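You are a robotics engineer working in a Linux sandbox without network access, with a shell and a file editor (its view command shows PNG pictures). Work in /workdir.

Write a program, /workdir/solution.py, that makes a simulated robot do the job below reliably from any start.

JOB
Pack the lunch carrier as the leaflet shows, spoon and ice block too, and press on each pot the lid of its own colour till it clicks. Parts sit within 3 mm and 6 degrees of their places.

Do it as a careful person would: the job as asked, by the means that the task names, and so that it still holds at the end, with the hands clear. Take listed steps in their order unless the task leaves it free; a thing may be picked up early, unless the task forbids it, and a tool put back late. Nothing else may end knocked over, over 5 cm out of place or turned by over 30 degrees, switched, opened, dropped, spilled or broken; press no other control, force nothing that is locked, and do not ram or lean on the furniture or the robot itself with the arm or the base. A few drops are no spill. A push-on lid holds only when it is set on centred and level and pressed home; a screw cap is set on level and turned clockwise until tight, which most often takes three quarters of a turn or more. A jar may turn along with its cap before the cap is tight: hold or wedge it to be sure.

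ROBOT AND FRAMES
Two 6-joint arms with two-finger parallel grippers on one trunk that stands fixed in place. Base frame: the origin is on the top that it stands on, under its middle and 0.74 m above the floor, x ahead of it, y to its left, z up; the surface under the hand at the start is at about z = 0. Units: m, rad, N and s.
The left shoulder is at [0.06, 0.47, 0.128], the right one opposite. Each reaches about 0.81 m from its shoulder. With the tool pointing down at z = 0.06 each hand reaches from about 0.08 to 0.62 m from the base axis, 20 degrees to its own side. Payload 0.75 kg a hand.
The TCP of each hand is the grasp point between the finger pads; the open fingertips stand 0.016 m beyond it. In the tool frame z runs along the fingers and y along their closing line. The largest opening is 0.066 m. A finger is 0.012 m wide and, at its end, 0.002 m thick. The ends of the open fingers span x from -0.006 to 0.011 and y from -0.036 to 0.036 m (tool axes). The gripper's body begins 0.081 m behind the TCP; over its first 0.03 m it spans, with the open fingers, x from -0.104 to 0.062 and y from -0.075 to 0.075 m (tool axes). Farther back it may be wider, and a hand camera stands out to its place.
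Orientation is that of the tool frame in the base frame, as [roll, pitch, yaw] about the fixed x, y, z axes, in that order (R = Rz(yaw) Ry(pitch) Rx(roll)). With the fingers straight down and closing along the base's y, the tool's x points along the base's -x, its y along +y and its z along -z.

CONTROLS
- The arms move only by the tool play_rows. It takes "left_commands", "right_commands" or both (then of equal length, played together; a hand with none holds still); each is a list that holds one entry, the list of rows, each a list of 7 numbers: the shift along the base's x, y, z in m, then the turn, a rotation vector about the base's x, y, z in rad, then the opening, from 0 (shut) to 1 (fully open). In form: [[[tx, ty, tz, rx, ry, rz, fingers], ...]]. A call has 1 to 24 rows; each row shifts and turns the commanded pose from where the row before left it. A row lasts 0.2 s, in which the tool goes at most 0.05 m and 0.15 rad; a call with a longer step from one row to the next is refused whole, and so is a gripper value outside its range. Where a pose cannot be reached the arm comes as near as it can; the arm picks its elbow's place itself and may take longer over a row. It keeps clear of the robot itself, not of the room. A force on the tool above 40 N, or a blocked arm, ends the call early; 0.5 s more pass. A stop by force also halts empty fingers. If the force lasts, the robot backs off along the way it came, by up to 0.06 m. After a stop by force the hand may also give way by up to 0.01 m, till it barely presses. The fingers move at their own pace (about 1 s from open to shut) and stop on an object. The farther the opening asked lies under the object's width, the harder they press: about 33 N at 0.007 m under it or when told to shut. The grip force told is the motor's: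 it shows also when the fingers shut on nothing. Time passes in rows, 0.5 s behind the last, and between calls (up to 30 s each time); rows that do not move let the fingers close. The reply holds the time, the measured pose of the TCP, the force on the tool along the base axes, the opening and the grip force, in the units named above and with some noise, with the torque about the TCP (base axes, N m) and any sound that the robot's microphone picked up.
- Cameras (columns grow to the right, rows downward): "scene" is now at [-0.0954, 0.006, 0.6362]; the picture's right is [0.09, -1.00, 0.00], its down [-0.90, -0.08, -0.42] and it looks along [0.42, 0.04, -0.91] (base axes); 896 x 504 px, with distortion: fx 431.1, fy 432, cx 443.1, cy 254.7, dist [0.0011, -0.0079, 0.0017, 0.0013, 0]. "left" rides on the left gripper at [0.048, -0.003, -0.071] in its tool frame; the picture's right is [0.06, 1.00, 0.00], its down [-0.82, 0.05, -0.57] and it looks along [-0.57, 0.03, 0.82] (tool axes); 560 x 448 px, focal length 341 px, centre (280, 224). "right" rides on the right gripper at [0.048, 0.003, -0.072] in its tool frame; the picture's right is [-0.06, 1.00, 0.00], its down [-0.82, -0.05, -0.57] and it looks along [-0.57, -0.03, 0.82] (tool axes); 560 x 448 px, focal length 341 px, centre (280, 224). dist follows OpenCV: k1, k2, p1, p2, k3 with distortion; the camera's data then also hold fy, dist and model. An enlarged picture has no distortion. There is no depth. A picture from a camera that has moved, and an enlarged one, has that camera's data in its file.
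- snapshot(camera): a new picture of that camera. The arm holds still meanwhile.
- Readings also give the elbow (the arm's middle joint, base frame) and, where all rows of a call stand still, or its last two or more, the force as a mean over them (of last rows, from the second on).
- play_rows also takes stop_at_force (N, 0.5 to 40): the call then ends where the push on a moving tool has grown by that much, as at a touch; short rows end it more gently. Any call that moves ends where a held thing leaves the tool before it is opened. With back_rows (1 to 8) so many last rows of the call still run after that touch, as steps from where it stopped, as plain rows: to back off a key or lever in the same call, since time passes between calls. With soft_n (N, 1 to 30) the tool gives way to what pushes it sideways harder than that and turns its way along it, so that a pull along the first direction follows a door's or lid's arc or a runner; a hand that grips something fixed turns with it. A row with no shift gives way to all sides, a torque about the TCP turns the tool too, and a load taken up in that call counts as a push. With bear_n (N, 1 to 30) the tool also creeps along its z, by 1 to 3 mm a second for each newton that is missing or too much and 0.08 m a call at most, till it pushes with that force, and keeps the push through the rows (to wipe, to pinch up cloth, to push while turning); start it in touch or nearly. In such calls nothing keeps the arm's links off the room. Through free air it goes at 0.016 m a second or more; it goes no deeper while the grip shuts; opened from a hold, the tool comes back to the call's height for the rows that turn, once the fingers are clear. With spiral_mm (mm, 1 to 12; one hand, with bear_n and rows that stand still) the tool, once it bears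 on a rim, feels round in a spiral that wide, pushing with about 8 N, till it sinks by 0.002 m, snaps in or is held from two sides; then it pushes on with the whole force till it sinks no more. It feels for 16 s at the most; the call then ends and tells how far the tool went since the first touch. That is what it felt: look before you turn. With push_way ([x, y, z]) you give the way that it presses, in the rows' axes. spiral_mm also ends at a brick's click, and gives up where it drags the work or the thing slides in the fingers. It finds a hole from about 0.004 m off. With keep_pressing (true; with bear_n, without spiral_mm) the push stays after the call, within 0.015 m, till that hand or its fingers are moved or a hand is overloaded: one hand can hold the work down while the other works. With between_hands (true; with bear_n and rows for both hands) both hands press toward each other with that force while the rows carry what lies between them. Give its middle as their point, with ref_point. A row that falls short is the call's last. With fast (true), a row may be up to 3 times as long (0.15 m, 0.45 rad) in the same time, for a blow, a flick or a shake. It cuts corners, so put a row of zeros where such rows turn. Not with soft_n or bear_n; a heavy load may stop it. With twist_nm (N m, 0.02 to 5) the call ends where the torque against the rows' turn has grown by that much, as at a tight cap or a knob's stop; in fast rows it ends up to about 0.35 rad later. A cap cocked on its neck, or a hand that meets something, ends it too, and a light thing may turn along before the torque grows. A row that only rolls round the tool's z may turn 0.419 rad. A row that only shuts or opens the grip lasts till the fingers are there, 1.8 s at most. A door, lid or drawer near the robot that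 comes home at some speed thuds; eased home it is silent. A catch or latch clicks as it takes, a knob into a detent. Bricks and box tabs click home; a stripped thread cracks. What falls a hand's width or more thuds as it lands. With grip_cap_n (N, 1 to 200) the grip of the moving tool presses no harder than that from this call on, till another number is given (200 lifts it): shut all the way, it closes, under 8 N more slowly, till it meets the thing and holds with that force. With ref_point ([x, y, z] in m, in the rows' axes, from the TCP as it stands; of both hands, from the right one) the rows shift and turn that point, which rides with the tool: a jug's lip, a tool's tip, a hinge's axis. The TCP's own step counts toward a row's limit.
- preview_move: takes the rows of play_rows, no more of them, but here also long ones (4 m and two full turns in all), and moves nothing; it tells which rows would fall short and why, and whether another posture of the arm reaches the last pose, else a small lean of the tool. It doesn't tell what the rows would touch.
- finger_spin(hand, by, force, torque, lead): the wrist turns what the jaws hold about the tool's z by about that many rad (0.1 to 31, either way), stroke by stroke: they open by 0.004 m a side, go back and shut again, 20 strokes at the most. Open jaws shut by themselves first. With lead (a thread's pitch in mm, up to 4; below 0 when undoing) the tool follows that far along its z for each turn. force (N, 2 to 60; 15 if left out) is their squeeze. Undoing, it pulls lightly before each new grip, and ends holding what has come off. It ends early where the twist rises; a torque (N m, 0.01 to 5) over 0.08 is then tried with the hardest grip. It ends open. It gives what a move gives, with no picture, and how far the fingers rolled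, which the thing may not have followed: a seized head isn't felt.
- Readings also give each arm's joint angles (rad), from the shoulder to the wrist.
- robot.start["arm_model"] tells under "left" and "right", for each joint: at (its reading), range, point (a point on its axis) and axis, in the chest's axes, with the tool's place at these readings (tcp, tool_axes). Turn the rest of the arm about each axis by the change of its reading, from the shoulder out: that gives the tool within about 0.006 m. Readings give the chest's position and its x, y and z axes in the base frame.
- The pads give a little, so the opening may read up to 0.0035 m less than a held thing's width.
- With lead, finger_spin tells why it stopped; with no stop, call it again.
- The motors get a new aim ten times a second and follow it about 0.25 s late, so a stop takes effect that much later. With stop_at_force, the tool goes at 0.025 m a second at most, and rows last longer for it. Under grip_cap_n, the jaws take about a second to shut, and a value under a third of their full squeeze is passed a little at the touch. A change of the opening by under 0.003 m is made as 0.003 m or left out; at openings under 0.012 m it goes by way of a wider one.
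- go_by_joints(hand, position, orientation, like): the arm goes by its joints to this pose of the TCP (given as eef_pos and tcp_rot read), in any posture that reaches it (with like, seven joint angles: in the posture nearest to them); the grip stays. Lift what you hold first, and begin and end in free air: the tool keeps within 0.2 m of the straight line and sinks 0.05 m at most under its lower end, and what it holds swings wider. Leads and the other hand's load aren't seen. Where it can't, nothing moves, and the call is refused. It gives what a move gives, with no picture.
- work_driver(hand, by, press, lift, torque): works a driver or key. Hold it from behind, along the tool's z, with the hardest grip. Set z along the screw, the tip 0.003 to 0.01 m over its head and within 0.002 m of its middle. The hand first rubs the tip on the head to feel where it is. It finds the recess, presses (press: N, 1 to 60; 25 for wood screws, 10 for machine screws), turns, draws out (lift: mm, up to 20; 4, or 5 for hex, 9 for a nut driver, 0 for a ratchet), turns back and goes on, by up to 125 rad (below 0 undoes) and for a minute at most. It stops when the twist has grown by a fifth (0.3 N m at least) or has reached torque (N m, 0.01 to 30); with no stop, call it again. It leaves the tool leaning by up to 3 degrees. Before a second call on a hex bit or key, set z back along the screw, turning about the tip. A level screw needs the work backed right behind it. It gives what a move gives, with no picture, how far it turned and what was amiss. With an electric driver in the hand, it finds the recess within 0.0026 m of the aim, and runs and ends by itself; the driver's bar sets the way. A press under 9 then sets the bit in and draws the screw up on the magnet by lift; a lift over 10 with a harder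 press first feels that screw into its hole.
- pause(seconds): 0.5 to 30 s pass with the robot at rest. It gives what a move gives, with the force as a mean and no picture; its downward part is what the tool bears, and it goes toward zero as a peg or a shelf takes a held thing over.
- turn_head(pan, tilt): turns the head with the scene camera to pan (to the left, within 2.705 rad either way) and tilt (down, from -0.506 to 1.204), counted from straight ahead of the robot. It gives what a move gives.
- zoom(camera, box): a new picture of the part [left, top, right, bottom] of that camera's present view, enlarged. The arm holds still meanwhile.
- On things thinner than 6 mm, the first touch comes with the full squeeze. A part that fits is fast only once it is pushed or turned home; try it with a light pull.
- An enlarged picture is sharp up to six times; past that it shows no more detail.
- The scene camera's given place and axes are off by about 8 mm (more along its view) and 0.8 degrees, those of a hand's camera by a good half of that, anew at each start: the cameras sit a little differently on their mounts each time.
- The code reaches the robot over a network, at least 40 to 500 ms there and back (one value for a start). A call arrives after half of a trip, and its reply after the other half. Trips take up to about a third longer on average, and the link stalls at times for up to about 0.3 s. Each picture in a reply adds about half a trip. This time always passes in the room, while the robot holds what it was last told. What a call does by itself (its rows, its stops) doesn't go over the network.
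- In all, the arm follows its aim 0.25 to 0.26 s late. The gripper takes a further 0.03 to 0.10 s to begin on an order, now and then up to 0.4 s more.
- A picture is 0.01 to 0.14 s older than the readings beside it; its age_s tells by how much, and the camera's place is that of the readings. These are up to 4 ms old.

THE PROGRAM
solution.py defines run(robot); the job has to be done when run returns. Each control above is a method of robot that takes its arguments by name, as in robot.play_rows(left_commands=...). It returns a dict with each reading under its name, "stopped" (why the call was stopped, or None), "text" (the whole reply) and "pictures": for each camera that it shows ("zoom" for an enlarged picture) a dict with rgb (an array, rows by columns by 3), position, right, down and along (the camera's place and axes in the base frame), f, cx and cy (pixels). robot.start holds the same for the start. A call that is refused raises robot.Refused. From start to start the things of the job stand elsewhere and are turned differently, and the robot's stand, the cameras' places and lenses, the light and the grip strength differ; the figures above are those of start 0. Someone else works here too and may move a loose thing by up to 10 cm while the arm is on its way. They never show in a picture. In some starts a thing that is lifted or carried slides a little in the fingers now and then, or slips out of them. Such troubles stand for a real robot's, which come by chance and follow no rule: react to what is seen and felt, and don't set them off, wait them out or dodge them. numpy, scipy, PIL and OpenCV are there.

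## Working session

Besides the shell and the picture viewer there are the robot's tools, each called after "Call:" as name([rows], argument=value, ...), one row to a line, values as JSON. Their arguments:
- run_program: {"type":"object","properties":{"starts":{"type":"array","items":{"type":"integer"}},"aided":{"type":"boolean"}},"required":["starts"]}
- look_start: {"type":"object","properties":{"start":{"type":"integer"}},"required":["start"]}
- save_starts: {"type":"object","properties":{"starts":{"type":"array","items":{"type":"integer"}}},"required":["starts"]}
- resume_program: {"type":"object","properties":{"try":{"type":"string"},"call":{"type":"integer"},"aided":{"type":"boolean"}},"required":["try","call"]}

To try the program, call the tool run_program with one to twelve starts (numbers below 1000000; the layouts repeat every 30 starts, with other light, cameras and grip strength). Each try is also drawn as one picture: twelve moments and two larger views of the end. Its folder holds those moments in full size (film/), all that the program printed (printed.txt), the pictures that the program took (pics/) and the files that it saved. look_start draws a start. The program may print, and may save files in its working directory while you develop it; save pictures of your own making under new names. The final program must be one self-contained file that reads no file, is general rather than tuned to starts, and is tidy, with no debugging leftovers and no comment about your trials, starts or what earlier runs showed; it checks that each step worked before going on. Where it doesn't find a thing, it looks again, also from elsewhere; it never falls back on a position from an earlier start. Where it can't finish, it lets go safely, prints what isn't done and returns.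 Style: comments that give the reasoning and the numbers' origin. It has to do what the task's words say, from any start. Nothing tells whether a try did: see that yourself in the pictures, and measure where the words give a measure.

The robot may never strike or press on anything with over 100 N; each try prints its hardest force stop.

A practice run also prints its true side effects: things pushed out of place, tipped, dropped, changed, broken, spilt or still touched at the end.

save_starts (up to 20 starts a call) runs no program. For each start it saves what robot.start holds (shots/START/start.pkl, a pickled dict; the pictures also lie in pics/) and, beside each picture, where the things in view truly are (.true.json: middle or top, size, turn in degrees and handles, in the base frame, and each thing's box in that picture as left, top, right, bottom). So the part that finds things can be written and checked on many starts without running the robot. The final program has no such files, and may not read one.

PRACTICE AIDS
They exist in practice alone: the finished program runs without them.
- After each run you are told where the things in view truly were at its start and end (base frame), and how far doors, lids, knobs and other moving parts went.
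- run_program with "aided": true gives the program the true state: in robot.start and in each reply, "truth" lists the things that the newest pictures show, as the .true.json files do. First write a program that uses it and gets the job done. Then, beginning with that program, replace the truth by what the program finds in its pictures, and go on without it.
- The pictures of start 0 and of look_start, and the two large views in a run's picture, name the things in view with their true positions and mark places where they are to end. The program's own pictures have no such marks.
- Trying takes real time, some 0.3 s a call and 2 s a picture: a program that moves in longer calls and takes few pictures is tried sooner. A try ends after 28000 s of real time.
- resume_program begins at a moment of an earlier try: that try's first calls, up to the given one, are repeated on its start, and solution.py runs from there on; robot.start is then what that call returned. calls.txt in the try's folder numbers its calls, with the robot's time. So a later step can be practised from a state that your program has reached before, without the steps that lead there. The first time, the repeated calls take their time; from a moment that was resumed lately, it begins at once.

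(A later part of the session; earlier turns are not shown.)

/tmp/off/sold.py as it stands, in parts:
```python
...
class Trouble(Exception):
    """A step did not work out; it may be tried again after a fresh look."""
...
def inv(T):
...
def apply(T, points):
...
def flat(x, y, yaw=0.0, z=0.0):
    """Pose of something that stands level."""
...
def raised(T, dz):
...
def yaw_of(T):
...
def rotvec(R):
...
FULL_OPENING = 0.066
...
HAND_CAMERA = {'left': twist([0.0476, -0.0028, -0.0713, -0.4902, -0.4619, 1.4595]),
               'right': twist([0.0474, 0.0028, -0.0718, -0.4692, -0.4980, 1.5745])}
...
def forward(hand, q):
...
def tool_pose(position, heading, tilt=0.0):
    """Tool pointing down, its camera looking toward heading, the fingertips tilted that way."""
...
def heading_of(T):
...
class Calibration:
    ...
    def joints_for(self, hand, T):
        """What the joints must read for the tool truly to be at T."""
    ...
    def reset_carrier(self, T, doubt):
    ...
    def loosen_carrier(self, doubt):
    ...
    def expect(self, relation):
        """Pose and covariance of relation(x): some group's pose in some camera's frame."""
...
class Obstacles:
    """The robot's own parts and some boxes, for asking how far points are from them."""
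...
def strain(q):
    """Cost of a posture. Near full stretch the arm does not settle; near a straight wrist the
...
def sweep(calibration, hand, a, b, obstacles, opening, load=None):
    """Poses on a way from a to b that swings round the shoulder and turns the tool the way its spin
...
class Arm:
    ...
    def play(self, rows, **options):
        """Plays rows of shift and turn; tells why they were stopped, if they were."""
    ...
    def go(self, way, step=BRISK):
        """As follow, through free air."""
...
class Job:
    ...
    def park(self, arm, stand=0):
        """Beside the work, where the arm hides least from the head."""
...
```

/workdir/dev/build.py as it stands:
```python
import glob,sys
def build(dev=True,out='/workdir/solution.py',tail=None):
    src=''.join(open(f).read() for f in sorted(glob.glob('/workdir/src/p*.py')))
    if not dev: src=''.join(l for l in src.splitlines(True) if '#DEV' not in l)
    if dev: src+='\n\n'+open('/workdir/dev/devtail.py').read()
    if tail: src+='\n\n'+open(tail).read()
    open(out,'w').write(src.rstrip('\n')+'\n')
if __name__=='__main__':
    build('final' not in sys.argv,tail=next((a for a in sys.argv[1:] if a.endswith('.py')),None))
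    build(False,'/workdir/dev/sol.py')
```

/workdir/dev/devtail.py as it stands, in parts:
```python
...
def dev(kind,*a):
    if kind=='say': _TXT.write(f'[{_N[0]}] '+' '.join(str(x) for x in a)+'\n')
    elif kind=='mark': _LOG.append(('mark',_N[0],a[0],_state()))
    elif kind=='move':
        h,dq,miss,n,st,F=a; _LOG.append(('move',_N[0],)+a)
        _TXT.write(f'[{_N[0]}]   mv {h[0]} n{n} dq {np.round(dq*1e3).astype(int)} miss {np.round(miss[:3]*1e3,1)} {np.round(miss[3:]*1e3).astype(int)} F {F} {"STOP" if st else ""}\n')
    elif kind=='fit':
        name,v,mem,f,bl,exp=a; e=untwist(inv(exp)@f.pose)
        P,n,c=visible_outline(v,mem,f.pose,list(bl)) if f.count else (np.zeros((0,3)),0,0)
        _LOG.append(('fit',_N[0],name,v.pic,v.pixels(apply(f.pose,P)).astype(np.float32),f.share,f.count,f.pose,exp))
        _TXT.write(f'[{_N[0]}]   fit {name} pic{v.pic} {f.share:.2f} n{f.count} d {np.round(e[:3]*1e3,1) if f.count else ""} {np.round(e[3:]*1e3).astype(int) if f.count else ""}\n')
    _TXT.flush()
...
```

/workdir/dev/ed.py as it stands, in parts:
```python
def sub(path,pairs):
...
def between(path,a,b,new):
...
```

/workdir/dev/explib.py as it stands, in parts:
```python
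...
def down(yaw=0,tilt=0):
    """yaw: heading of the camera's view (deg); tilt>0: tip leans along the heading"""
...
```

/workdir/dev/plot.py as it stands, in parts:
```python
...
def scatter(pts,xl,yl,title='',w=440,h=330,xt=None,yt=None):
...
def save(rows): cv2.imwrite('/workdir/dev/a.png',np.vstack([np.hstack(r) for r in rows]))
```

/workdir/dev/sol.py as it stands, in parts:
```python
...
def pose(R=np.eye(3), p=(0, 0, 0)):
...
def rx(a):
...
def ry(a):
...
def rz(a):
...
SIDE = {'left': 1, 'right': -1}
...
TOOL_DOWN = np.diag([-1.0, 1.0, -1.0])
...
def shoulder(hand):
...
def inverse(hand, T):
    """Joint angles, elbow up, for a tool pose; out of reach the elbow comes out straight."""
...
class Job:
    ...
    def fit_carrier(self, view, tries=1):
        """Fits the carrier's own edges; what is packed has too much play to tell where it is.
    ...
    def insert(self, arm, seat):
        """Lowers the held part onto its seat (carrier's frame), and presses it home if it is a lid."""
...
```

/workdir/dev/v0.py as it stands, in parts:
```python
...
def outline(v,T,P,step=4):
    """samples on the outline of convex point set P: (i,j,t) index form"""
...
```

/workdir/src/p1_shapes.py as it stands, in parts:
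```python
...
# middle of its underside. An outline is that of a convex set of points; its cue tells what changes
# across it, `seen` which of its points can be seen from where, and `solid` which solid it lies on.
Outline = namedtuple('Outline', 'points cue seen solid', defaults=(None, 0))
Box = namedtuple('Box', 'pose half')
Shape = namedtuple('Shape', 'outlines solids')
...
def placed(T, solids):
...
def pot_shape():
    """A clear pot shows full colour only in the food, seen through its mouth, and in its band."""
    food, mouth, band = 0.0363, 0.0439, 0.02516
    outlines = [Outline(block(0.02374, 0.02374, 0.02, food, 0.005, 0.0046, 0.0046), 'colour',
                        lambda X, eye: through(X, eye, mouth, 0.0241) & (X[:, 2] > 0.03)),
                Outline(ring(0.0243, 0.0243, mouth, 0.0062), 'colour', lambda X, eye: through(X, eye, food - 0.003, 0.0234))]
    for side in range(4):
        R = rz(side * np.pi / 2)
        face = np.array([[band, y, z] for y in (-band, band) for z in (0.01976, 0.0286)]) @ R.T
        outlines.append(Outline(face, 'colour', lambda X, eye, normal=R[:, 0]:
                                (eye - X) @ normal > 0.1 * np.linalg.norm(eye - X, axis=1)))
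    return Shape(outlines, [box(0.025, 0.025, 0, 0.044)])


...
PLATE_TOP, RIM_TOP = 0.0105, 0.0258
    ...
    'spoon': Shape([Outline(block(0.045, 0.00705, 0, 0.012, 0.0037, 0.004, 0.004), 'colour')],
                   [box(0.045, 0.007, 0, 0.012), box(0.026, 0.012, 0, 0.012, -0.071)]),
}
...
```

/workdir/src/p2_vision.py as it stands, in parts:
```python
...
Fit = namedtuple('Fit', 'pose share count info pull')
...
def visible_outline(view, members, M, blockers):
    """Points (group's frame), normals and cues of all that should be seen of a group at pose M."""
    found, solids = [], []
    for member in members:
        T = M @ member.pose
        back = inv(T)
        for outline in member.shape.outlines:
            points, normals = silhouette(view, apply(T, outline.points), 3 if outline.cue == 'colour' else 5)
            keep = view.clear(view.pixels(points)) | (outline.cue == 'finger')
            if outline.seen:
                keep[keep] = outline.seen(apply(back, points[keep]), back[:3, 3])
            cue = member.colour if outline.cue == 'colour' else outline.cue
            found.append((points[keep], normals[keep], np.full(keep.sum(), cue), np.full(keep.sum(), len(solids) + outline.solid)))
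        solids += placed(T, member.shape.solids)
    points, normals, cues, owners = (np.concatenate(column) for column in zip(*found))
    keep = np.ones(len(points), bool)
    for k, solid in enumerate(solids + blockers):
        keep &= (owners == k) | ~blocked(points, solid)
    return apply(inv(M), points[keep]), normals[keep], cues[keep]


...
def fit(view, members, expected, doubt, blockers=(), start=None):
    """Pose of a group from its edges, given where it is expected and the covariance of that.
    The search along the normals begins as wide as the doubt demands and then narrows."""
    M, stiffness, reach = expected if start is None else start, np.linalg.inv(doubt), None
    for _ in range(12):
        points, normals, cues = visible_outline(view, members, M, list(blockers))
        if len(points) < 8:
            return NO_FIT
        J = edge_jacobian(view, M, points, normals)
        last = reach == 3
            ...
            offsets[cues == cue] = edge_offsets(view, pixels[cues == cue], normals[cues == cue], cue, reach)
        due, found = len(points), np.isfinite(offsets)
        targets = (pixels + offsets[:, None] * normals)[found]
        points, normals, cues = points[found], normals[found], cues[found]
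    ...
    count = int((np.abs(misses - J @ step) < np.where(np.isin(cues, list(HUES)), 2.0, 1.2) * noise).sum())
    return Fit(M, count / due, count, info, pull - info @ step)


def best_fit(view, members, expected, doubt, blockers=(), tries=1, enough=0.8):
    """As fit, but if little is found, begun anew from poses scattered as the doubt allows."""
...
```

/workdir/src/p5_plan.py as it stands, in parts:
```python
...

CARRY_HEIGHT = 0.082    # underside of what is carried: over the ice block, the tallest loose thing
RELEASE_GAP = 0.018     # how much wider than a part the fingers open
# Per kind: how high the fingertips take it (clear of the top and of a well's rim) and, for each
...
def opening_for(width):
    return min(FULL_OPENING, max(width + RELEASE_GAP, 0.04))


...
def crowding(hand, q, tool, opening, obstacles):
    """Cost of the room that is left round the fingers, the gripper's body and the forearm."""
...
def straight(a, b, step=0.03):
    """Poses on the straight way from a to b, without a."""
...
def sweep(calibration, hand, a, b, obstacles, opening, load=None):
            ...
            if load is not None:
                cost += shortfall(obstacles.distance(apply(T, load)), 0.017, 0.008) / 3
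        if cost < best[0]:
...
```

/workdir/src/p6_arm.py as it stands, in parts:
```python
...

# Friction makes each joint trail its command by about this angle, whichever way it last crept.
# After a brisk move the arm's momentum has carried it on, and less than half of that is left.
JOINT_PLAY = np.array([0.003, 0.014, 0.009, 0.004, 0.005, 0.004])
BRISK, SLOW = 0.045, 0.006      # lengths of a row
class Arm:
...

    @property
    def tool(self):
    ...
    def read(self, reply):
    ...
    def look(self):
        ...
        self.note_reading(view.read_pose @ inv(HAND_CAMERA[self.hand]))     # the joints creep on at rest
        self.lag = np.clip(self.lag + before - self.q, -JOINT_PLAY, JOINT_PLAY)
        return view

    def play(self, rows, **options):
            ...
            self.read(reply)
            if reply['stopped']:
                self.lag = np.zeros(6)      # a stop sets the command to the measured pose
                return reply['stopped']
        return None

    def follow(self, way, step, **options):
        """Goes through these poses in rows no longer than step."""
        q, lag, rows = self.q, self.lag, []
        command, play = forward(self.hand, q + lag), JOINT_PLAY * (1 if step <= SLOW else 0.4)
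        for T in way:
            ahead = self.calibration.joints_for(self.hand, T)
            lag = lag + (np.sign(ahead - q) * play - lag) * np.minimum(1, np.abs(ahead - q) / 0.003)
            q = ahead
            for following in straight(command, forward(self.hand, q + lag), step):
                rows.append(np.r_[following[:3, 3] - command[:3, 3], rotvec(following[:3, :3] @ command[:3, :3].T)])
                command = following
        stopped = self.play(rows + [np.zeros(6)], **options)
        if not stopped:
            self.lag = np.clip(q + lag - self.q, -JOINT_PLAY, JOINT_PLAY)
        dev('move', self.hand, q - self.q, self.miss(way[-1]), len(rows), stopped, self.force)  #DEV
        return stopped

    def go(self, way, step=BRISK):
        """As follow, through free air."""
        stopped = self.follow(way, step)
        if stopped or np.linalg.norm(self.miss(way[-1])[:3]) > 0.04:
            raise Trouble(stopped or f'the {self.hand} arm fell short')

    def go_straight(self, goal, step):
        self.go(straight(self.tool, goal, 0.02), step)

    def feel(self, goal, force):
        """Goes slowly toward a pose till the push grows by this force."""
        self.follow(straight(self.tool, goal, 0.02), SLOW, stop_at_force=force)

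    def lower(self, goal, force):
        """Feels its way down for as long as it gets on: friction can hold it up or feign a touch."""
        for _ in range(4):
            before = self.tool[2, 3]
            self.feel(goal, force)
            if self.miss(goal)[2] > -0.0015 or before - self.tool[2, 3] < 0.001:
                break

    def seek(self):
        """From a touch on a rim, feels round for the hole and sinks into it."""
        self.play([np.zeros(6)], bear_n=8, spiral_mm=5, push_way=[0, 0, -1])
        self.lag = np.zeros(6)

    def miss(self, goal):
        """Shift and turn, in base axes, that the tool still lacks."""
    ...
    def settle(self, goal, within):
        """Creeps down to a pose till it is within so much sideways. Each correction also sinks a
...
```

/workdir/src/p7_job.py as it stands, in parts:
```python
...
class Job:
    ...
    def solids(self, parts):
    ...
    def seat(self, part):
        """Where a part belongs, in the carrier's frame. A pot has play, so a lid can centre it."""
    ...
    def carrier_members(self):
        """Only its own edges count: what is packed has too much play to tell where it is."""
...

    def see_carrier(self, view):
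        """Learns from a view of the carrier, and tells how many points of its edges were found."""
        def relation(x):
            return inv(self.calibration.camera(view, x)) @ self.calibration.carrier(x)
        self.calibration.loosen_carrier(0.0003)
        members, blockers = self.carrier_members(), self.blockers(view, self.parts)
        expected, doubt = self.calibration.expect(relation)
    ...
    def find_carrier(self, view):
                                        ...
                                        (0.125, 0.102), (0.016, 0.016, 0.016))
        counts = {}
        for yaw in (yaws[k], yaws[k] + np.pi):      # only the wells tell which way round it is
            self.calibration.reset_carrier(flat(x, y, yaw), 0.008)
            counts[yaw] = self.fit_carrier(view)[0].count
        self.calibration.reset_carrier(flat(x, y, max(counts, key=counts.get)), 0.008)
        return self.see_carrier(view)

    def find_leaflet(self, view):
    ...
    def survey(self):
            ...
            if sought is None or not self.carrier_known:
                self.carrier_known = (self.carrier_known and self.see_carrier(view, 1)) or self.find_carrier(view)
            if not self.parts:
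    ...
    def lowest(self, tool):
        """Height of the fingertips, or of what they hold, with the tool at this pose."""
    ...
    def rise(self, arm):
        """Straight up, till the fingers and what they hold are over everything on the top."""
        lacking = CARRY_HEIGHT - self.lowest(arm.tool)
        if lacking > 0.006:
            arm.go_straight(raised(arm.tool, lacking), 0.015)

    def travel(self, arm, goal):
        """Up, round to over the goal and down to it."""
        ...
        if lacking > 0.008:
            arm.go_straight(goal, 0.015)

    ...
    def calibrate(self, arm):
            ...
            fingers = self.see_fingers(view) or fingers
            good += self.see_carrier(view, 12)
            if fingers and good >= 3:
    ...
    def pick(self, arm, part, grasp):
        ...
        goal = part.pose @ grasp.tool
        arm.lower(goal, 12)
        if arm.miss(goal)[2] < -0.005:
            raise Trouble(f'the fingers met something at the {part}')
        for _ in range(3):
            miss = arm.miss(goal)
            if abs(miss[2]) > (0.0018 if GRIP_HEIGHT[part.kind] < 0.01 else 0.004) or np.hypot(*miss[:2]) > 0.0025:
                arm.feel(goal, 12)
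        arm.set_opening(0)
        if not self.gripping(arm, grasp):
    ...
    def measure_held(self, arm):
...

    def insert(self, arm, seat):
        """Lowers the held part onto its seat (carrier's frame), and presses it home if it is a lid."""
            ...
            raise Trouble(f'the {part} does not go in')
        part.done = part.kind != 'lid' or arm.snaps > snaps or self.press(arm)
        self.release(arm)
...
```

View /workdir/dev/a.png

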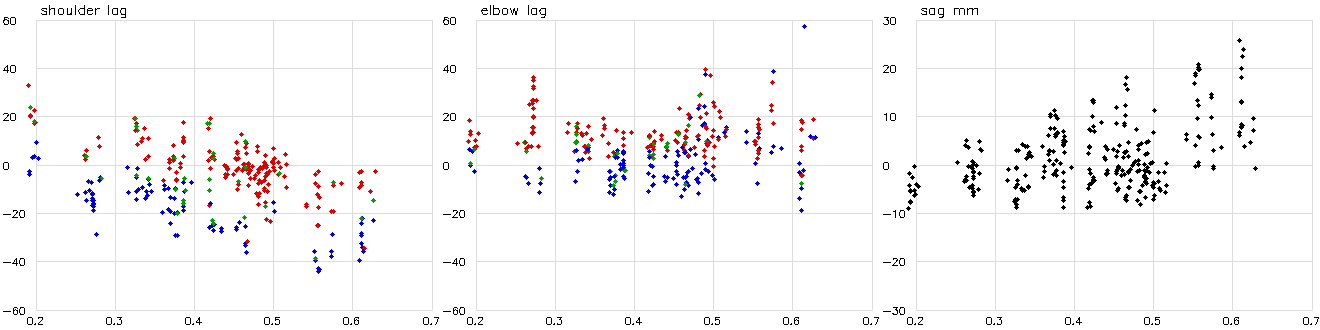

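```bash
cd /workdir; cat > /tmp/lag3.py <<'E'
import sys; sys.path.insert(0,'/workdir/dev')
from sol import *; import pickle,glob
from scipy.optimize import least_squares
np.set_printoptions(suppress=True,linewidth=200,precision=2)
def readT(r,h):
    a,b,c=r[h+'_tcp_rot']; return pose(rz(c)@ry(b)@rx(a),r[h+'_eef_pos'])
def load(d,h):
    L=pickle.load(open(d+'/log.pkl','rb')); T=readT(L[0][2],h); cmd=pose(TOOL_DOWN,T[:3,3]); out=[]; q0=inverse(h,T); exact=True
    for e in L:
        if e[0]!='call' or e[2]!='play_rows' or h+'_commands' not in e[3]: continue
        rows=np.array(e[3][h+'_commands'][0],float); cs=[cmd]
        for row in rows: cs.append(pose(cv2.Rodrigues(row[3:6].copy())[0]@cs[-1][:3,:3],cs[-1][:3,3]+row[:3]))
        T=readT(e[4],h); q=inverse(h,T); st=e[4]['stopped']; cmd=cs[-1]
        if 'bear_n' in e[3]: cmd=T; exact=False
        elif st:
            import re; k=int(re.search(r'row (\d+)',st).group(1))-1
            while k>0 and np.linalg.norm(rows[k,:3])<1e-5: k-=1
            u=rows[k,:3]/(np.linalg.norm(rows[k,:3])+1e-9); cmd=cs[k].copy(); cmd[:3,3]+=u*(u@(T[:3,3]-cmd[:3,3])); exact=False
        out.append(dict(n=e[1],qs=np.array([inverse(h,c) for c in cs]),q=q,q0=q0,T=T,h=h,d=d,rows=rows,st=bool(st) or 'bear_n' in e[3],exact=exact,F=np.array(e[4][h+'_contact_force']),lag=inverse(h,cmd)-q,felt='stop_at_force' in e[3],w=e[4][h+'_width'])); q0=q
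    return out
A=[load(d,h) for d in sorted(glob.glob('/workdir/runs/012*')+glob.glob('/workdir/runs/011*')) for h in SIDE]
pickle.dump(A,open('/tmp/A.pkl','wb'))
if __name__=='__main__':
    from plot import *
    P=[[[],[],[]],[[],[],[]]]
    for S in A:
      for o in S:
        if o['st'] or o['F'][2]>8: continue
        qs=o['qs']; r=np.linalg.norm((o['T'][:3,3]-shoulder(o['h']))[:2]); lag=o['lag']*1e3; mv=o['q']-o['q0']; last=qs[-1]-qs[max(0,len(qs)-4)]
        step=np.abs(o['rows'][:,:3]).max()
        if step>.016: continue
        for j,a in ((1,0),(2,1),(4,2)):
            if abs(mv[j])>.004 and mv[j]*last[j]>0: P[int(step<.0065)][a].append((r,lag[j],'r' if mv[j]>0 else 'b'))
    save([[scatter(P[r][a],(.2,.7),(-60,60),['mid','slow'][r]+' '+['shoulder lag','elbow lag','wrist'][a]) for a in range(3)] for r in range(2)])
E
python /tmp/lag3.py
```

```text
(no output)
```

View /workdir/dev/a.png

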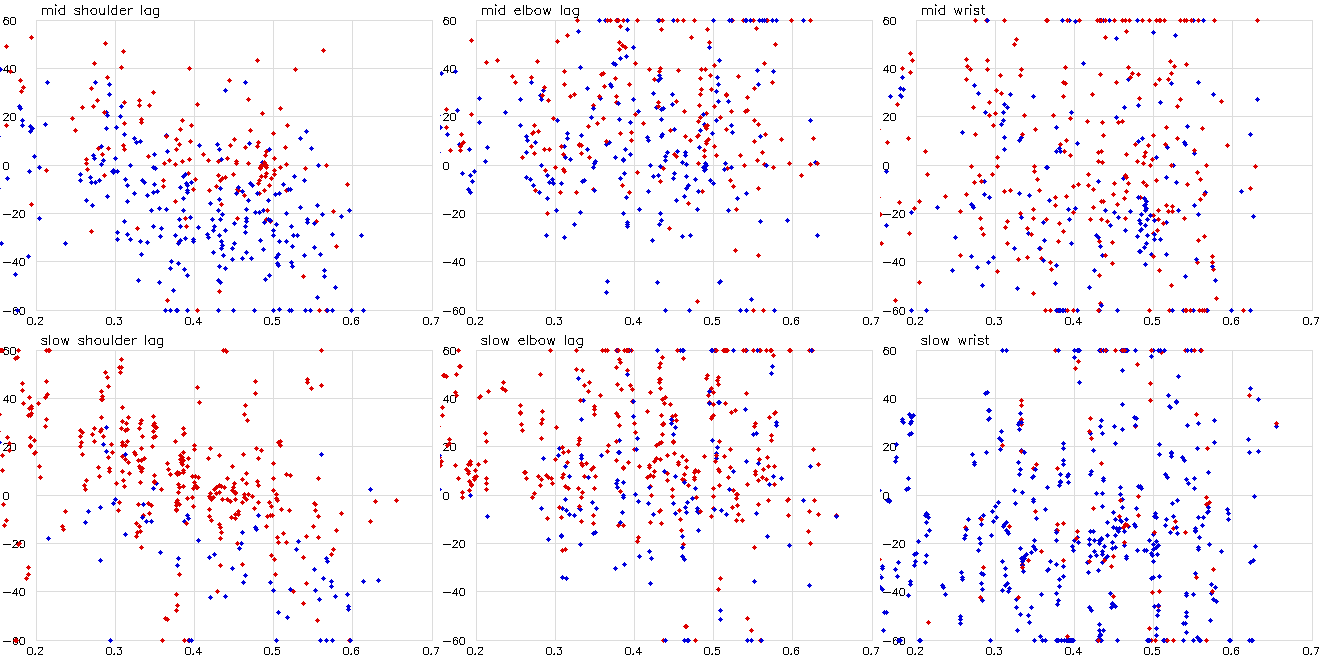

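```bash
cd /workdir; cat > /tmp/exp_lag.py <<'E'
def _run(robot):
    job=Job(robot); rng=np.random.default_rng(1)
    for arm in job.arms.values(): job.park(arm,1)
    for hand,arm in job.arms.items():
        side=SIDE[hand]; n=0
        while n<14:
            r=rng.uniform(.2,.64); b=-side*rng.uniform(.75,1.25); p=shoulder(hand)+(r*np.cos(b),r*np.sin(b),0); p[2]=.175
            if p[0]>.4: continue
            T=tool_pose(p,b+rng.uniform(-1.3,1.3),rng.uniform(-.2,.45))
            if max(strain(inverse(hand,raised(T,dz))) for dz in (0,-.07))>1.2: continue
            n+=1; arm.go(sweep(job.calibration,hand,arm.tool,T,Obstacles([]),.066))
            z=0
            for k in range(7):
                step=rng.choice([.012,.006,.006]); d=rng.normal(size=3)*rng.choice([.001,.003]); dz=rng.choice([-.03,-.012,-.004,.004,.012,.03]) if k else -.03
                if not -.07<z+dz<.001: dz=-dz
                if not -.07<z+dz<.001: dz=0
                z+=dz; d[2]=dz; m=int(np.linalg.norm(d)/step)+1
                arm.play([np.r_[d/m,0,0,0]]*m+[np.zeros(6)])
        job.park(arm,1)
E
python dev/build.py /tmp/exp_lag.py; echo ok
```

```text
ok
```

Call:
run_program(starts=[1,2,3], aided=true)

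```text
start 1: the program ran to its end; ended at 506 s after 237 calls; force stops 0; side effects: none; picture: runs/013_start1/film.png
truly, at the start (base frame, m): lunch carrier middle [0.352, -0.116, 0.014], turned -99.0 degrees; carrot pot middle [0.102, -0.049, 0.022], turned -108.0 degrees; pea pot middle [0.328, 0.194, 0.022], turned 123.0 degrees; plum pot middle [0.31, 0.278, 0.022], turned 163.0 degrees; mango pot middle [0.427, 0.104, 0.022], turned -102.0 degrees; beetroot pot middle [0.496, 0.193, 0.022], turned 73.0 degrees; ice block middle [0.131, 0.027, 0.032], turned -179.0 degrees; feeding spoon middle [0.427, -0.444, 0.006], turned 65.0 degrees; orange pot lid middle [0.091, -0.317, 0.007], turned -43.0 degrees; green pot lid middle [0.138, -0.202, 0.007], turned -156.0 degrees; purple pot lid middle [0.21, -0.478, 0.007], turned -108.0 degrees; yellow pot lid middle [0.313, -0.329, 0.007], turned 27.0 degrees; red pot lid middle [0.415, -0.321, 0.007], turned -109.0 degrees; leaflet middle [0.599, -0.118, 0.133], turned -87.0 degrees
truly, at the end (base frame, m): lunch carrier middle [0.352, -0.116, 0.014], turned -99.0 degrees; carrot pot middle [0.102, -0.049, 0.022], turned -108.0 degrees; pea pot middle [0.328, 0.194, 0.022], turned 123.0 degrees; plum pot middle [0.31, 0.278, 0.022], turned 163.0 degrees; mango pot middle [0.427, 0.104, 0.022], turned -102.0 degrees; beetroot pot middle [0.496, 0.193, 0.022], turned 73.0 degrees; ice block middle [0.131, 0.027, 0.032], turned -179.0 degrees; feeding spoon middle [0.427, -0.444, 0.006], turned 65.0 degrees; orange pot lid middle [0.091, -0.317, 0.007], turned -43.0 degrees; green pot lid middle [0.138, -0.202, 0.007], turned -156.0 degrees; purple pot lid middle [0.21, -0.478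, 0.007], turned -108.0 degrees; yellow pot lid middle [0.313, -0.329, 0.007], turned 27.0 degrees; red pot lid middle [0.415, -0.321, 0.007], turned -109.0 degrees
real 284 cpu 1 pics 0

start 2: the program ran to its end; ended at 411 s after 236 calls; force stops 0; side effects: none; picture: runs/013_start2/film.png
truly, at the start (base frame, m): lunch carrier middle [0.304, 0.052, 0.014], turned -99.0 degrees; carrot pot middle [0.302, 0.351, 0.022], turned -116.0 degrees; pea pot middle [0.112, 0.039, 0.022], turned -16.0 degrees; plum pot middle [0.119, 0.272, 0.022], turned 113.0 degrees; mango pot middle [0.391, 0.468, 0.022], turned 32.0 degrees; beetroot pot middle [0.316, 0.258, 0.022], turned 53.0 degrees; ice block middle [0.231, 0.44, 0.032], turned -145.0 degrees; feeding spoon middle [0.261, -0.304, 0.006], turned 36.0 degrees; orange pot lid middle [0.253, -0.149, 0.007], turned -14.0 degrees; green pot lid middle [0.116, 0.134, 0.007], turned -102.0 degrees; purple pot lid middle [0.419, -0.226, 0.007], turned -52.0 degrees; yellow pot lid middle [0.066, -0.297, 0.007], turned -111.0 degrees; red pot lid middle [0.108, -0.124, 0.007], turned -61.0 degrees; leaflet middle [0.548, 0.076, 0.133], turned -91.0 degrees
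truly, at the end (base frame, m): lunch carrier middle [0.304, 0.052, 0.014], turned -99.0 degrees; carrot pot middle [0.302, 0.351, 0.022], turned -116.0 degrees; pea pot middle [0.112, 0.039, 0.022], turned -16.0 degrees; plum pot middle [0.119, 0.272, 0.022], turned 113.0 degrees; mango pot middle [0.391, 0.468, 0.022], turned 32.0 degrees; beetroot pot middle [0.316, 0.258, 0.022], turned 53.0 degrees; ice block middle [0.231, 0.44, 0.032], turned -145.0 degrees; feeding spoon middle [0.261, -0.304, 0.006], turned 36.0 degrees; orange pot lid middle [0.253, -0.149, 0.007], turned -14.0 degrees; green pot lid middle [0.116, 0.134, 0.007], turned -102.0 degrees; purple pot lid middle [0.419, -0.226, 0.007], turned -52.0 degrees; yellow pot lid middle [0.066, -0.297, 0.007], turned -111.0 degrees; red pot lid middle [0.108, -0.124, 0.007], turned -61.0 degrees; clothes peg middle [0.18, -1.11, 0.008], turned -5.0 degrees
real 238 cpu 1 pics 0

start 3: the program ran to its end; ended at 429 s after 237 calls; force stops 0; side effects: none; picture: runs/013_start3/film.png
truly, at the start (base frame, m): lunch carrier middle [0.306, -0.1, 0.014], turned -90.0 degrees; carrot pot middle [0.308, 0.126, 0.022], turned -113.0 degrees; pea pot middle [0.311, 0.226, 0.022], turned -146.0 degrees; plum pot middle [0.104, 0.093, 0.022], turned -121.0 degrees; mango pot middle [0.396, 0.281, 0.022], turned 120.0 degrees; beetroot pot middle [0.111, -0.152, 0.022], turned 138.0 degrees; ice block middle [0.173, 0.285, 0.032], turned 33.0 degrees; feeding spoon middle [0.394, -0.549, 0.006], turned 22.0 degrees; orange pot lid middle [0.327, -0.324, 0.007], turned 100.0 degrees; green pot lid middle [0.057, -0.283, 0.007], turned -17.0 degrees; purple pot lid middle [0.167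, -0.302, 0.007], turned -95.0 degrees; yellow pot lid middle [0.235, -0.523, 0.007], turned 105.0 degrees; red pot lid middle [0.479, -0.387, 0.007], turned -67.0 degrees; leaflet middle [0.524, -0.098, 0.133], turned -90.0 degrees
truly, at the end (base frame, m): lunch carrier middle [0.306, -0.1, 0.014], turned -90.0 degrees; carrot pot middle [0.245, 0.162, 0.022], turned -114.0 degrees; pea pot middle [0.311, 0.226, 0.022], turned -146.0 degrees; plum pot middle [0.104, 0.093, 0.022], turned -121.0 degrees; mango pot middle [0.396, 0.281, 0.022], turned 120.0 degrees; beetroot pot middle [0.111, -0.152, 0.022], turned 138.0 degrees; ice block middle [0.173, 0.285, 0.032], turned 33.0 degrees; feeding spoon middle [0.394, -0.549, 0.006], turned 22.0 degrees; orange pot lid middle [0.327, -0.324, 0.007], turned 100.0 degrees; green pot lid middle [0.057, -0.283, 0.007], turned -17.0 degrees; purple pot lid middle [0.167, -0.302, 0.007], turned -95.0 degrees; yellow pot lid middle [0.235, -0.523, 0.007], turned 105.0 degrees; red pot lid middle [0.479, -0.387, 0.007], turned -67.0 degrees
real 255 cpu 1 pics 0
```

```bash
cd /workdir; sed -i "s#runs/012\*')+glob.glob('/workdir/runs/011\*')#runs/013*')#" /tmp/lag3.py; python /tmp/lag3.py; cat > /tmp/lag4.py <<'E'
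import sys; sys.path.insert(0,'/workdir/dev')
from sol import *; import pickle
np.set_printoptions(suppress=True,linewidth=200,precision=1)
A=pickle.load(open('/tmp/A.pkl','rb'))
for S in A+[sum(A,[])]:
  print(S[0]['d'][-6:],S[0]['h'])
  for j in (range(6) if len(S)>200 else (1,2)):
    X=[];Y=[]
    for o in S:
        qs=o['qs']; r=np.linalg.norm((o['T'][:3,3]-shoulder(o['h']))[:2]); mv=o['q']-o['q0']; last=qs[-1]-qs[max(0,len(qs)-3)]; step=np.linalg.norm(o['rows'][:,:3],axis=1).max()
        if abs(mv[j])<.004: continue
        s=np.sign(last[j]) if step>.016 else np.sign(mv[j]); X.append([1,r-.4,s*(step>.016),s*(.0065<step<=.016),s*(step<=.0065)]); Y.append(o['lag'][j]*1e3)
    X=np.array(X);Y=np.array(Y); w=np.ones(len(Y))
    for _ in range(8): c=np.linalg.lstsq(X*w[:,None],Y*w,rcond=None)[0]; e=Y-X@c; w=1/np.sqrt(1+(e/5)**2)
    print('  ',j,len(Y),c,'mad',[round(1.48*np.median(np.abs(e[X[:,k]!=0])),1) for k in (2,3,4) if (X[:,k]!=0).any()],'p95',np.percentile(np.abs(e),95).round(1))
E
python /tmp/lag4.py
```

```text
start1 left
   1 75 [ -3.6 -74.7  11.   11.6   9.6] mad [np.float64(5.9), np.float64(3.0), np.float64(6.0)] p95 12.9
   2 98 [ 10.3 -25.1  11.6   6.2   7.1] mad [np.float64(9.6), np.float64(5.6), np.float64(5.1)] p95 14.3
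start1 right
   1 68 [ -9.2 -68.6  11.8  10.8  11. ] mad [np.float64(3.0), np.float64(3.0), np.float64(3.6)] p95 14.1
   2 103 [12.9  5.5  6.5  6.7  7.1] mad [np.float64(3.4), np.float64(3.2), np.float64(2.8)] p95 20.5
start2 left
   1 74 [ -9.8 -42.8   4.1   8.3   9.1] mad [np.float64(1.8), np.float64(6.4), np.float64(3.0)] p95 19.3
   2 99 [6.1 6.2 4.5 7.1 6.9] mad [np.float64(8.4), np.float64(4.0), np.float64(3.4)] p95 21.8
start2 right
   1 67 [-11.  -55.7   9.9   9.   10.1] mad [np.float64(5.3), np.float64(4.1), np.float64(4.8)] p95 12.4
   2 102 [11.1  3.9  6.5  6.8  6.5] mad [np.float64(4.6), np.float64(3.1), np.float64(3.0)] p95 13.7
start3 left
   1 72 [ -5.1 -72.3  11.4   9.9   9.5] mad [np.float64(6.5), np.float64(5.5), np.float64(6.3)] p95 16.7
   2 97 [18.4 -9.4  7.6  5.1  8. ] mad [np.float64(5.5), np.float64(4.5), np.float64(3.3)] p95 22.5
start3 right
   1 72 [ -5.1 -27.8   5.4  10.6   9.3] mad [np.float64(5.2), np.float64(2.8), np.float64(2.0)] p95 11.6
   2 101 [-10.4 -34.9   7.9   7.2   8.5] mad [np.float64(10.3), np.float64(5.3), np.float64(3.9)] p95 14.2
start1 left
   0 292 [ 1.3 -0.2  2.4  2.1  2.3] mad [np.float64(3.8), np.float64(3.1), np.float64(3.2)] p95 8.3
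   1 428 [ -7.8 -57.4  10.6  11.   10.3] mad [np.float64(6.5), np.float64(4.9), np.float64(6.2)] p95 16.3
   2 600 [10.9 -1.6  7.2  6.8  6.7] mad [np.float64(8.1), np.float64(8.5), np.float64(8.3)] p95 25.8
   3 221 [-0.2 -6.6  2.4  3.7  3.2] mad [np.float64(4.3), np.float64(3.9), np.float64(4.8)] p95 7.6
   4 678 [-23.4   8.7   2.7   3.6   3.5] mad [np.float64(10.9), np.float64(9.7), np.float64(12.0)] p95 21.2
   5 440 [1.5 1.7 2.1 5.3 2.8] mad [np.float64(5.9), np.float64(6.5), np.float64(7.8)] p95 14.5
```

View /workdir/dev/a.png

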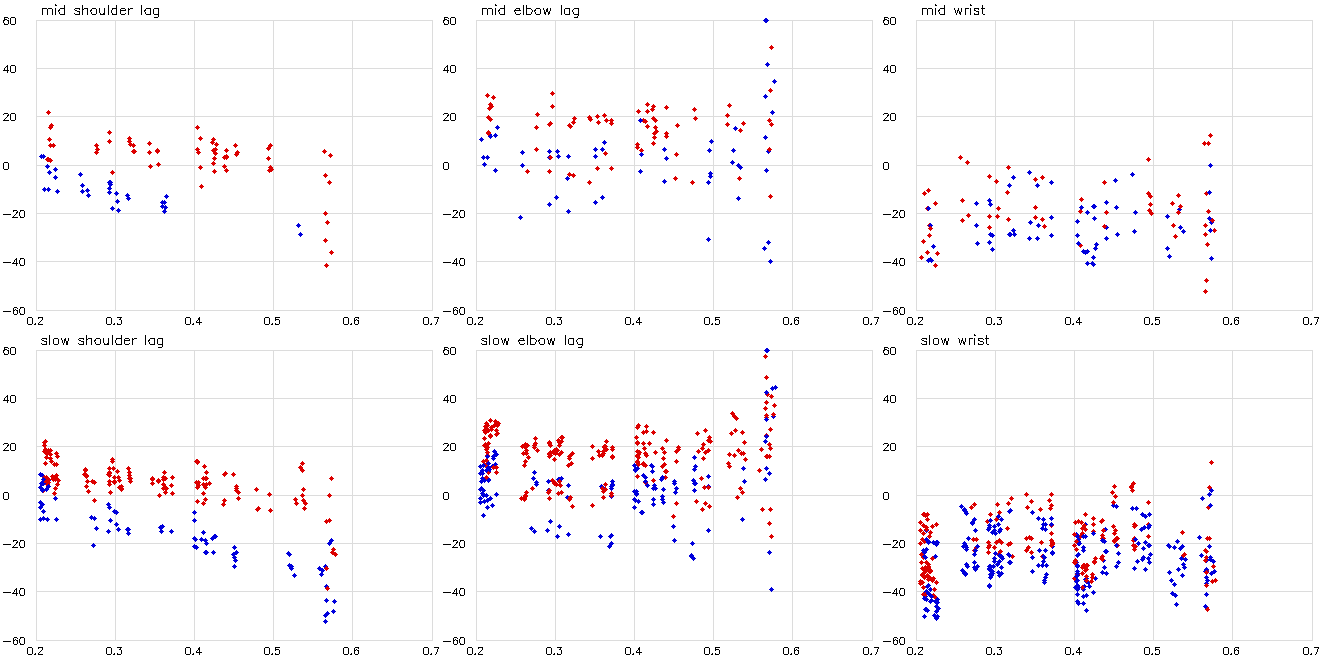

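```bash
cd /workdir; cat > /tmp/e1.py <<'E'
import sys; sys.path.insert(0,'/workdir/dev')
from ed import *
between('p6_arm.py','# Friction makes each joint','    @property','''BRISK, STEADY, SLOW = 0.045, 0.012, 0.006      # lengths of a row


def trailing(hand, q):
    """By how much each joint trails its command, as measured in free air: a sag, which at the shoulder
    grows with the reach, and friction's play, which counts against the way the joint last turned."""
    reach = np.linalg.norm(forward(hand, q)[:2, 3] - shoulder(hand)[:2])
    return (np.array([0, 0.015 - 0.057 * reach, 0.011, 0, -0.023, 0]),
            np.array([0.0023, 0.004 + 0.017 * reach, 0.007, 0.0033, 0.0035, 0.003]))


class Arm:
    """Moves the tool to true poses: it undoes the learnt errors and leads each joint by what it trails."""

    def __init__(self, robot, hand, calibration):
        self.robot, self.hand, self.calibration = robot, hand, calibration
        self.slack = np.zeros(6)        # where in its play each joint is, from -1 to 1
        self.q, self.opening, self.snaps = None, FULL_OPENING, 0
        self.read(robot.start)
        # The camera's given place is a constant step away from where the tool's reading puts it.
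        camera = forward(hand, self.q) @ HAND_CAMERA[hand]
        self.picture_offset = robot.start['pictures'][hand]['position'] - camera[:3, 3]

''')
sub('p6_arm.py',[("        self.lag = np.clip(self.lag + before - self.q, -JOINT_PLAY, JOINT_PLAY)\n","        self.slack = np.clip(self.slack + (before - self.q) / trailing(self.hand, self.q)[1], -1, 1)\n")])
between('p6_arm.py','            if reply[\'stopped\']:','    def go(self','''            if reply['stopped']:
                return reply['stopped']
        return None

    def command(self, q, slack):
        """The commanded pose under which the joints come to rest at q."""
        sag, play = trailing(self.hand, q)
        return forward(self.hand, q + sag + slack * play)

    def follow(self, way, step, **options):
        """Goes through these poses in rows no longer than step."""
        start, q, slack, rows = self.q, self.q, self.slack, []
        command = self.command(q, slack)
        for T in way:
            ahead = self.calibration.joints_for(self.hand, T)
            slack = slack + (np.sign(ahead - q) - slack) * np.minimum(1, np.abs(ahead - q) / 0.003)
            q = ahead
            for following in straight(command, self.command(q, slack), step):
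                rows.append(np.r_[following[:3, 3] - command[:3, 3], rotvec(following[:3, :3] @ command[:3, :3].T)])
                command = following
        stopped = self.play(rows + [np.zeros(6)], **options)
        if stopped:
            # A stop takes the command back along its way, mostly downward, to where the tool has got.
            command, (sag, play) = self.command(self.q, slack), trailing(self.hand, self.q)
            command[2, 3] = forward(self.hand, self.q)[2, 3]
            slack = (inverse(self.hand, command) - self.q - sag) / play
        elif len(way) <= 2:
            slack = slack + (self.q - start) / 0.002      # over a short way no joint turns back
        self.slack = np.clip(slack, -1, 1)
        dev('move', self.hand, q - self.q, self.miss(way[-1]), len(rows), stopped, self.force)  #DEV
        return stopped

''')
between('p6_arm.py','    def lower(self','    def miss(self','''    def lower(self, goal, force):
        """Feels its way down. Friction can feign a touch, so only a harder push that gets nowhere is one."""
        for extra in (0, 0, 3, 6, 6):
            before = self.tool[2, 3]
            self.feel(goal, force + extra)
            if self.miss(goal)[2] > -0.004 or (extra == 6 and before - self.tool[2, 3] < 0.001):
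                break

    def seek(self):
        """From a touch on a rim, feels round for the hole and sinks into it."""
        self.play([np.zeros(6)], bear_n=8, spiral_mm=5, push_way=[0, 0, -1])
        self.slack = np.zeros(6)

''')
# faint outlines
sub('p1_shapes.py',[("""across it, `seen` which of its points can be seen from where, and `solid` which solid it lies on.
Outline = namedtuple('Outline', 'points cue seen solid', defaults=(None, 0))""","""across it, `seen` which of its points can be seen from where, and `solid` which solid it lies on.
# A faint one counts only where it is found.
Outline = namedtuple('Outline', 'points cue seen solid faint', defaults=(None, 0, False))"""),
("(eye - X) @ normal > 0.1 * np.linalg.norm(eye - X, axis=1)))","(eye - X) @ normal > 0.1 * np.linalg.norm(eye - X, axis=1), faint=True))")])
sub('p2_vision.py',[('''"""Points (group's frame), normals and cues of all''','''"""Points (group's frame), normals, cues and faintness of all'''),
("            found.append((points[keep], normals[keep], np.full(keep.sum(), cue), np.full(keep.sum(), len(solids) + outline.solid)))",
"            labels = (np.full(keep.sum(), label) for label in (cue, outline.faint, len(solids) + outline.solid))\n            found.append((points[keep], normals[keep], *labels))"),
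("points, normals, cues, owners = ","points, normals, cues, faint, owners = "),
("normals[keep], cues[keep]\n","normals[keep], cues[keep], faint[keep]\n"),
("        points, normals, cues = visible_outline(","        points, normals, cues, faint = visible_outline("),
("        due, found = len(points), np.isfinite(offsets)\n","        found = np.isfinite(offsets)\n        due = (found | ~faint).sum()\n"),
("    return Fit(M, count / due, count,","    return Fit(M, count / max(due, 1), count,")])
sub('p5_plan.py',[("CARRY_HEIGHT = 0.082    # underside of what is carried: over the ice block, the tallest loose thing\nRELEASE_GAP = 0.018 ","CARRY_HEIGHT = 0.09     # underside of what is carried: well over the ice block in its well, at 0.075\nRELEASE_GAP = 0.014 "),
("min(FULL_OPENING, max(width + RELEASE_GAP, 0.04))","min(FULL_OPENING, width + RELEASE_GAP)"),
("apply(T, load)), 0.017, 0.008)","apply(T, load)), 0.025, 0.014)")])
sub('p7_job.py',[("""    def see_carrier(self, view):
        \"\"\"Learns from a view of the carrier, and tells how many points of its edges were found.\"\"\"
        def relation(x):
            return inv(self.calibration.camera(view, x)) @ self.calibration.carrier(x)
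        self.calibration.loosen_carrier(0.0003)
""","""    def carrier_in(self, view):
        return lambda x: inv(self.calibration.camera(view, x)) @ self.calibration.carrier(x)

    def see_carrier(self, view):
        \"\"\"Learns from a view of the carrier, and tells how many points of its edges were found.\"\"\"
        relation = self.carrier_in(view)
        self.calibration.loosen_carrier(0.0003)
"""),
("""        counts = {}
        for yaw in (yaws[k], yaws[k] + np.pi):      # only the wells tell which way round it is
            self.calibration.reset_carrier(flat(x, y, yaw), 0.008)
            counts[yaw] = self.fit_carrier(view)[0].count
        self.calibration.reset_carrier(flat(x, y, max(counts, key=counts.get)), 0.008)
        return self.see_carrier(view)
""","""        before = yaw_of(self.calibration.carrier())

        def merit(yaw):
            \"\"\"Only the wells tell which way round it is; once they are filled, memory must.\"\"\"
            if any(part.seated is not None for part in self.parts):
                return np.cos(yaw - before)
            self.calibration.reset_carrier(flat(x, y, yaw), 0.008)
            return best_fit(view, self.carrier_members(), *self.calibration.expect(self.carrier_in(view)), tries=4).count
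        self.calibration.reset_carrier(flat(x, y, max(yaws[k], yaws[k] + np.pi, key=merit)), 0.008)
        return self.see_carrier(view)
"""),
("(self.carrier_known and self.see_carrier(view, 1)) or self.find_carrier(view)","bool((self.carrier_known and self.see_carrier(view)) or self.find_carrier(view))"),
("good += self.see_carrier(view, 12)","good += self.see_carrier(view) > 100"),
("""        lacking = CARRY_HEIGHT - self.lowest(arm.tool)
        if lacking > 0.006:
            arm.go_straight(raised(arm.tool, lacking), 0.015)
""","""        for _ in range(3):
            lacking = CARRY_HEIGHT - self.lowest(arm.tool)
            if lacking > 0.005:
                arm.go_straight(raised(arm.tool, lacking), STEADY)
"""),
("            arm.go_straight(goal, 0.015)","            arm.go_straight(goal, STEADY)"),
("        arm.lower(goal, 12)\n","        arm.lower(goal, 10)\n"),
])
between('p7_job.py','    def insert(self','        part.done = part.kind','''    def vantage(self, arm, view):
        """The pose nearby from which the camera best sees the carrier past what the fingers hold."""
        mount, obstacles, carrier = self.calibration.mount(arm.hand), self.obstacles(), self.calibration.carrier()
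        around, held = self.solids(self.parts), placed(inv(mount) @ self.in_hand, self.held.shape.solids)

        def merit(offset):
            tool = pose(p=rz(heading_of(arm.tool)) @ offset) @ arm.tool
            back, q = inv(tool @ mount), self.calibration.joints_for(arm.hand, tool)
            normals = visible_outline(view, self.carrier_members(), back @ carrier, placed(back, around) + held)[1]
            # Edges must run both ways to fix a place.
            return (np.log(1 + min(np.linalg.eigvalsh(normals.T @ normals)[0], 80)) - 8 * np.linalg.norm(offset) -
                    0.3 * (strain(q) + crowding(arm.hand, q, tool, arm.width, obstacles)))
        offset = max(product((-0.1, -0.06, -0.03, 0, 0.04), (-0.06, -0.03, 0, 0.03, 0.06), (0, 0.03)), key=merit)
        return pose(p=rz(heading_of(arm.tool)) @ offset) @ arm.tool

    def insert(self, arm, seat):
        """Lowers the held part onto its seat (carrier's frame), and presses it home if it is a lid."""
        part, snaps = self.held, arm.snaps
        entry = {'spoon': 0.027, 'lid': PLATE_TOP + 0.044}.get(part.kind, RIM_TOP) - seat[2, 3]

        def goal(height):
            return self.calibration.carrier() @ raised(seat, height) @ inv(self.in_hand)

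        def is_in():
            """A lid rests 2 mm high till it is pressed. Anything much higher sits on a rim."""
            dev('say', 'down', (arm.miss(goal(0)) * 1e3).round(1), arm.force)  #DEV
            return arm.miss(goal(0))[2] > -0.004 or (part.kind == 'lid' and arm.snaps > snaps)

        for attempt in range(4):
            self.travel(arm, goal(CARRY_HEIGHT + 0.003 - seat[2, 3]))
            view = self.measure_held(arm)
            if self.see_carrier(view) < 120:
                self.travel(arm, self.vantage(arm, view))
                if not self.see_carrier(self.measure_held(arm)):
                    raise Trouble('the carrier is not where it was')
                self.travel(arm, goal(CARRY_HEIGHT + 0.003 - seat[2, 3]))
            arm.go_straight(goal(entry + 0.02), STEADY)
            self.see_carrier(self.measure_held(arm))
            arm.settle(goal(entry + 0.005), 0.001)
            dev('say', 'hover', (arm.miss(goal(entry + 0.005)) * 1e3).round(1))  #DEV
            arm.lower(goal(-0.003), 8)
            # Feeling round for the hole can drag the light carrier, so a fresh aim comes first.
            if attempt and part.kind != 'spoon' and not is_in():
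                arm.seek()
            if is_in():
                break
        else:
            raise Trouble(f'the {part} does not go in')
''')
E
python /tmp/e1.py; sed -i 's/, 0\.012)$/, STEADY)/' src/p7_job.py; sed -i 's/P,n,c=visible_outline(v,mem,f.pose,list(bl)) if f.count else (np.zeros((0,3)),0,0)/P=visible_outline(v,mem,f.pose,list(bl))[0] if f.count else np.zeros((0,3))/' dev/devtail.py; grep -n "0\.012\|0\.015" src/p7_job.py | cut -c1-140; python dev/build.py; time python dev/t_log.py 012 held loose carrier 2>&1 | tail -40
```

```text
7:IN_THE_FINGERS = spread([0.003, 0.0005, 0.003], [0.01, 0.04, 0.012])   # tool axes: the pads leave x, z and pitch free
t1:13 carrier 0.83 n398 [ 3.1  1.3  0.5 -3.3  2.6  1.5] old 0.84
t1:34 held yellow pot True 0.99 n327 [4.8 2.  2. ] 0.2
t1:34 carrier 0.88 n59 [ 3.9  1.   2.7  2.2 -6.1 -3.9] old 0.78
t1:35 held yellow pot True 1.00 n332 [3.9 0.4 1. ] -0.1
t1:57 carrier 0.58 n52 [-0.   0.   0.1  0.   2.1 -0.1] old 0.72
t1:67 held yellow lid True 0.95 n204 [-3.4  1.   0. ] 0.2
t2:3 carrier 0.93 n552 [-31.   -6.5  -3.2 -33.8  67.6  47.7] old 0.93
t2:10 held orange pot True 0.94 n286 [-4.1 -6.1  0.7] 0.2
t2:10 carrier 1.00 n137 [-2.8 -5.  -0.1  0.4  0.5 25.1] old 0.99
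t2:11 carrier 0.86 n120 [-2.8  1.5  0.6  3.9  0.1 -9.6] old 0.61
t2:32 carrier 0.72 n226 [ -4.   -1.2   3.4 -10.8   7.2 -36.5] old 0.72
t2:57 held yellow lid True 0.74 n150 [ 3.5 -1.5 -0. ] -0.9
t3:3 carrier 0.95 n487 [-22.3   7.3  -8.8  -2.2  49.2  22.5] old 0.94
t3:15 carrier 0.91 n495 [ 18.8  -6.7  -5.3 -44.4 -38.4  25.1] old 0.91
t3:49 loose purple lid True 0.65 n142 [-0.8  0.3 -0.3] 0.0
t3:52 loose purple lid True 0.66 n149 [-1.   0.2 -0.3] 0.0
t3:55 loose purple lid True 0.68 n148 [-0.8  0.4 -0.4] 0.0
t5:3 carrier 0.98 n580 [  9.5 -10.4  -2.8 -25.8 -30.   49.4] old 0.98
t5:18 held purple pot True 0.94 n145 [ 0.8 -0.6 -0.6] -3.2
t5:19 held purple pot True 0.92 n145 [ 0.4 -1.   0.2] -2.5
t5:31 carrier 0.77 n238 [  0.4 -11.1   3.6   0.3  17.9  11.4] old 0.81
t5:94 held blue ice block True 0.92 n102 [-2.1 -2.8  1.5] 1.3
t6:3 carrier 0.90 n541 [  1.2 -12.   -3.6  11.4  -0.8  33.2] old 0.9
t6:21 carrier 0.94 n371 [ -7.4 -10.9  -1.6   4.8  14.3 -35.4] old 0.95
t6:64 loose pink spoon False 0.61 n95 [-1.5 -1.  -0.1] 0.0
t6:67 loose pink spoon True 0.70 n122 [-1.1 -0.9 -0.4] 0.0
t6:70 loose pink spoon True 0.68 n119 [-1.4 -1.  -0.4] 0.0
t7:3 carrier 0.97 n563 [  3.7  -7.8  -1.6 -42.  -21.  -33. ] old 0.97
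t7:10 carrier 0.96 n330 [  6.5   2.1  -0.2   0.9   0.3 -17.1] old 0.95
t7:21 loose yellow pot False 0.00 n0 [-71.8  21.9   0. ] 0.0
t7:39 carrier 0.85 n243 [-3.3 19.6  1.7 40.5 -3.9  1.8] old 0.88
carrier 252 p5 [ 0.69 52.55  0.14] med [  0.89 163.5    0.58] p95 [  1.   570.65   4.91]
loosepot 76 p5 [ 0.83 -6.53 -0.9  -0.33  0.  ] med [ 0.96 -0.04  0.23  0.02  0.  ] p95 [1.   2.56 5.16 0.19 0.  ]
heldpot 67 p5 [ 0.92 -3.71 -1.35 -0.61 -0.7 ] med [ 0.97  0.17  0.01  0.23 -0.17] p95 [1.   1.24 1.11 1.47 0.63]
looselid 89 p5 [ 0.75 -3.14 -3.35 -0.66  0.  ] med [ 1.   -0.54 -0.68 -0.32  0.  ] p95 [ 1.    2.22  1.03 -0.04  0.  ]
heldlid 70 p5 [ 0.75 -1.43 -1.9  -0.67 -0.7 ] med [ 0.95  0.03 -0.26  0.11  0.04] p95 [1.   2.08 1.01 0.99 0.74]
loosespoon 31 p5 [ 0.69 -2.08 -3.51 -0.34  0.  ] med [ 0.99 -0.38 -0.16 -0.09  0.  ] p95 [1.   1.76 2.5  0.08 0.  ]
heldspoon 17 p5 [ 0.98 -1.71 -0.93 -1.04 -0.71] med [ 1.    0.21 -0.06 -0.42  0.  ] p95 [1.   1.72 1.21 0.65 0.63]
looseice block 15 p5 [ 0.78 -1.36 -1.01 -0.15  0.  ] med [ 0.98 -0.49  0.65  0.03  0.  ] p95 [1.   2.11 2.08 0.24 0.  ]
heldice block 14 p5 [ 0.93 -2.08 -1.45 -0.72 -0.81] med [ 0.99 -0.26  0.    0.31 -0.08] p95 [1.   0.93 1.11 1.67 0.74]
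real	1m3.341s
user	1m2.983s
sys	0m0.270s
```

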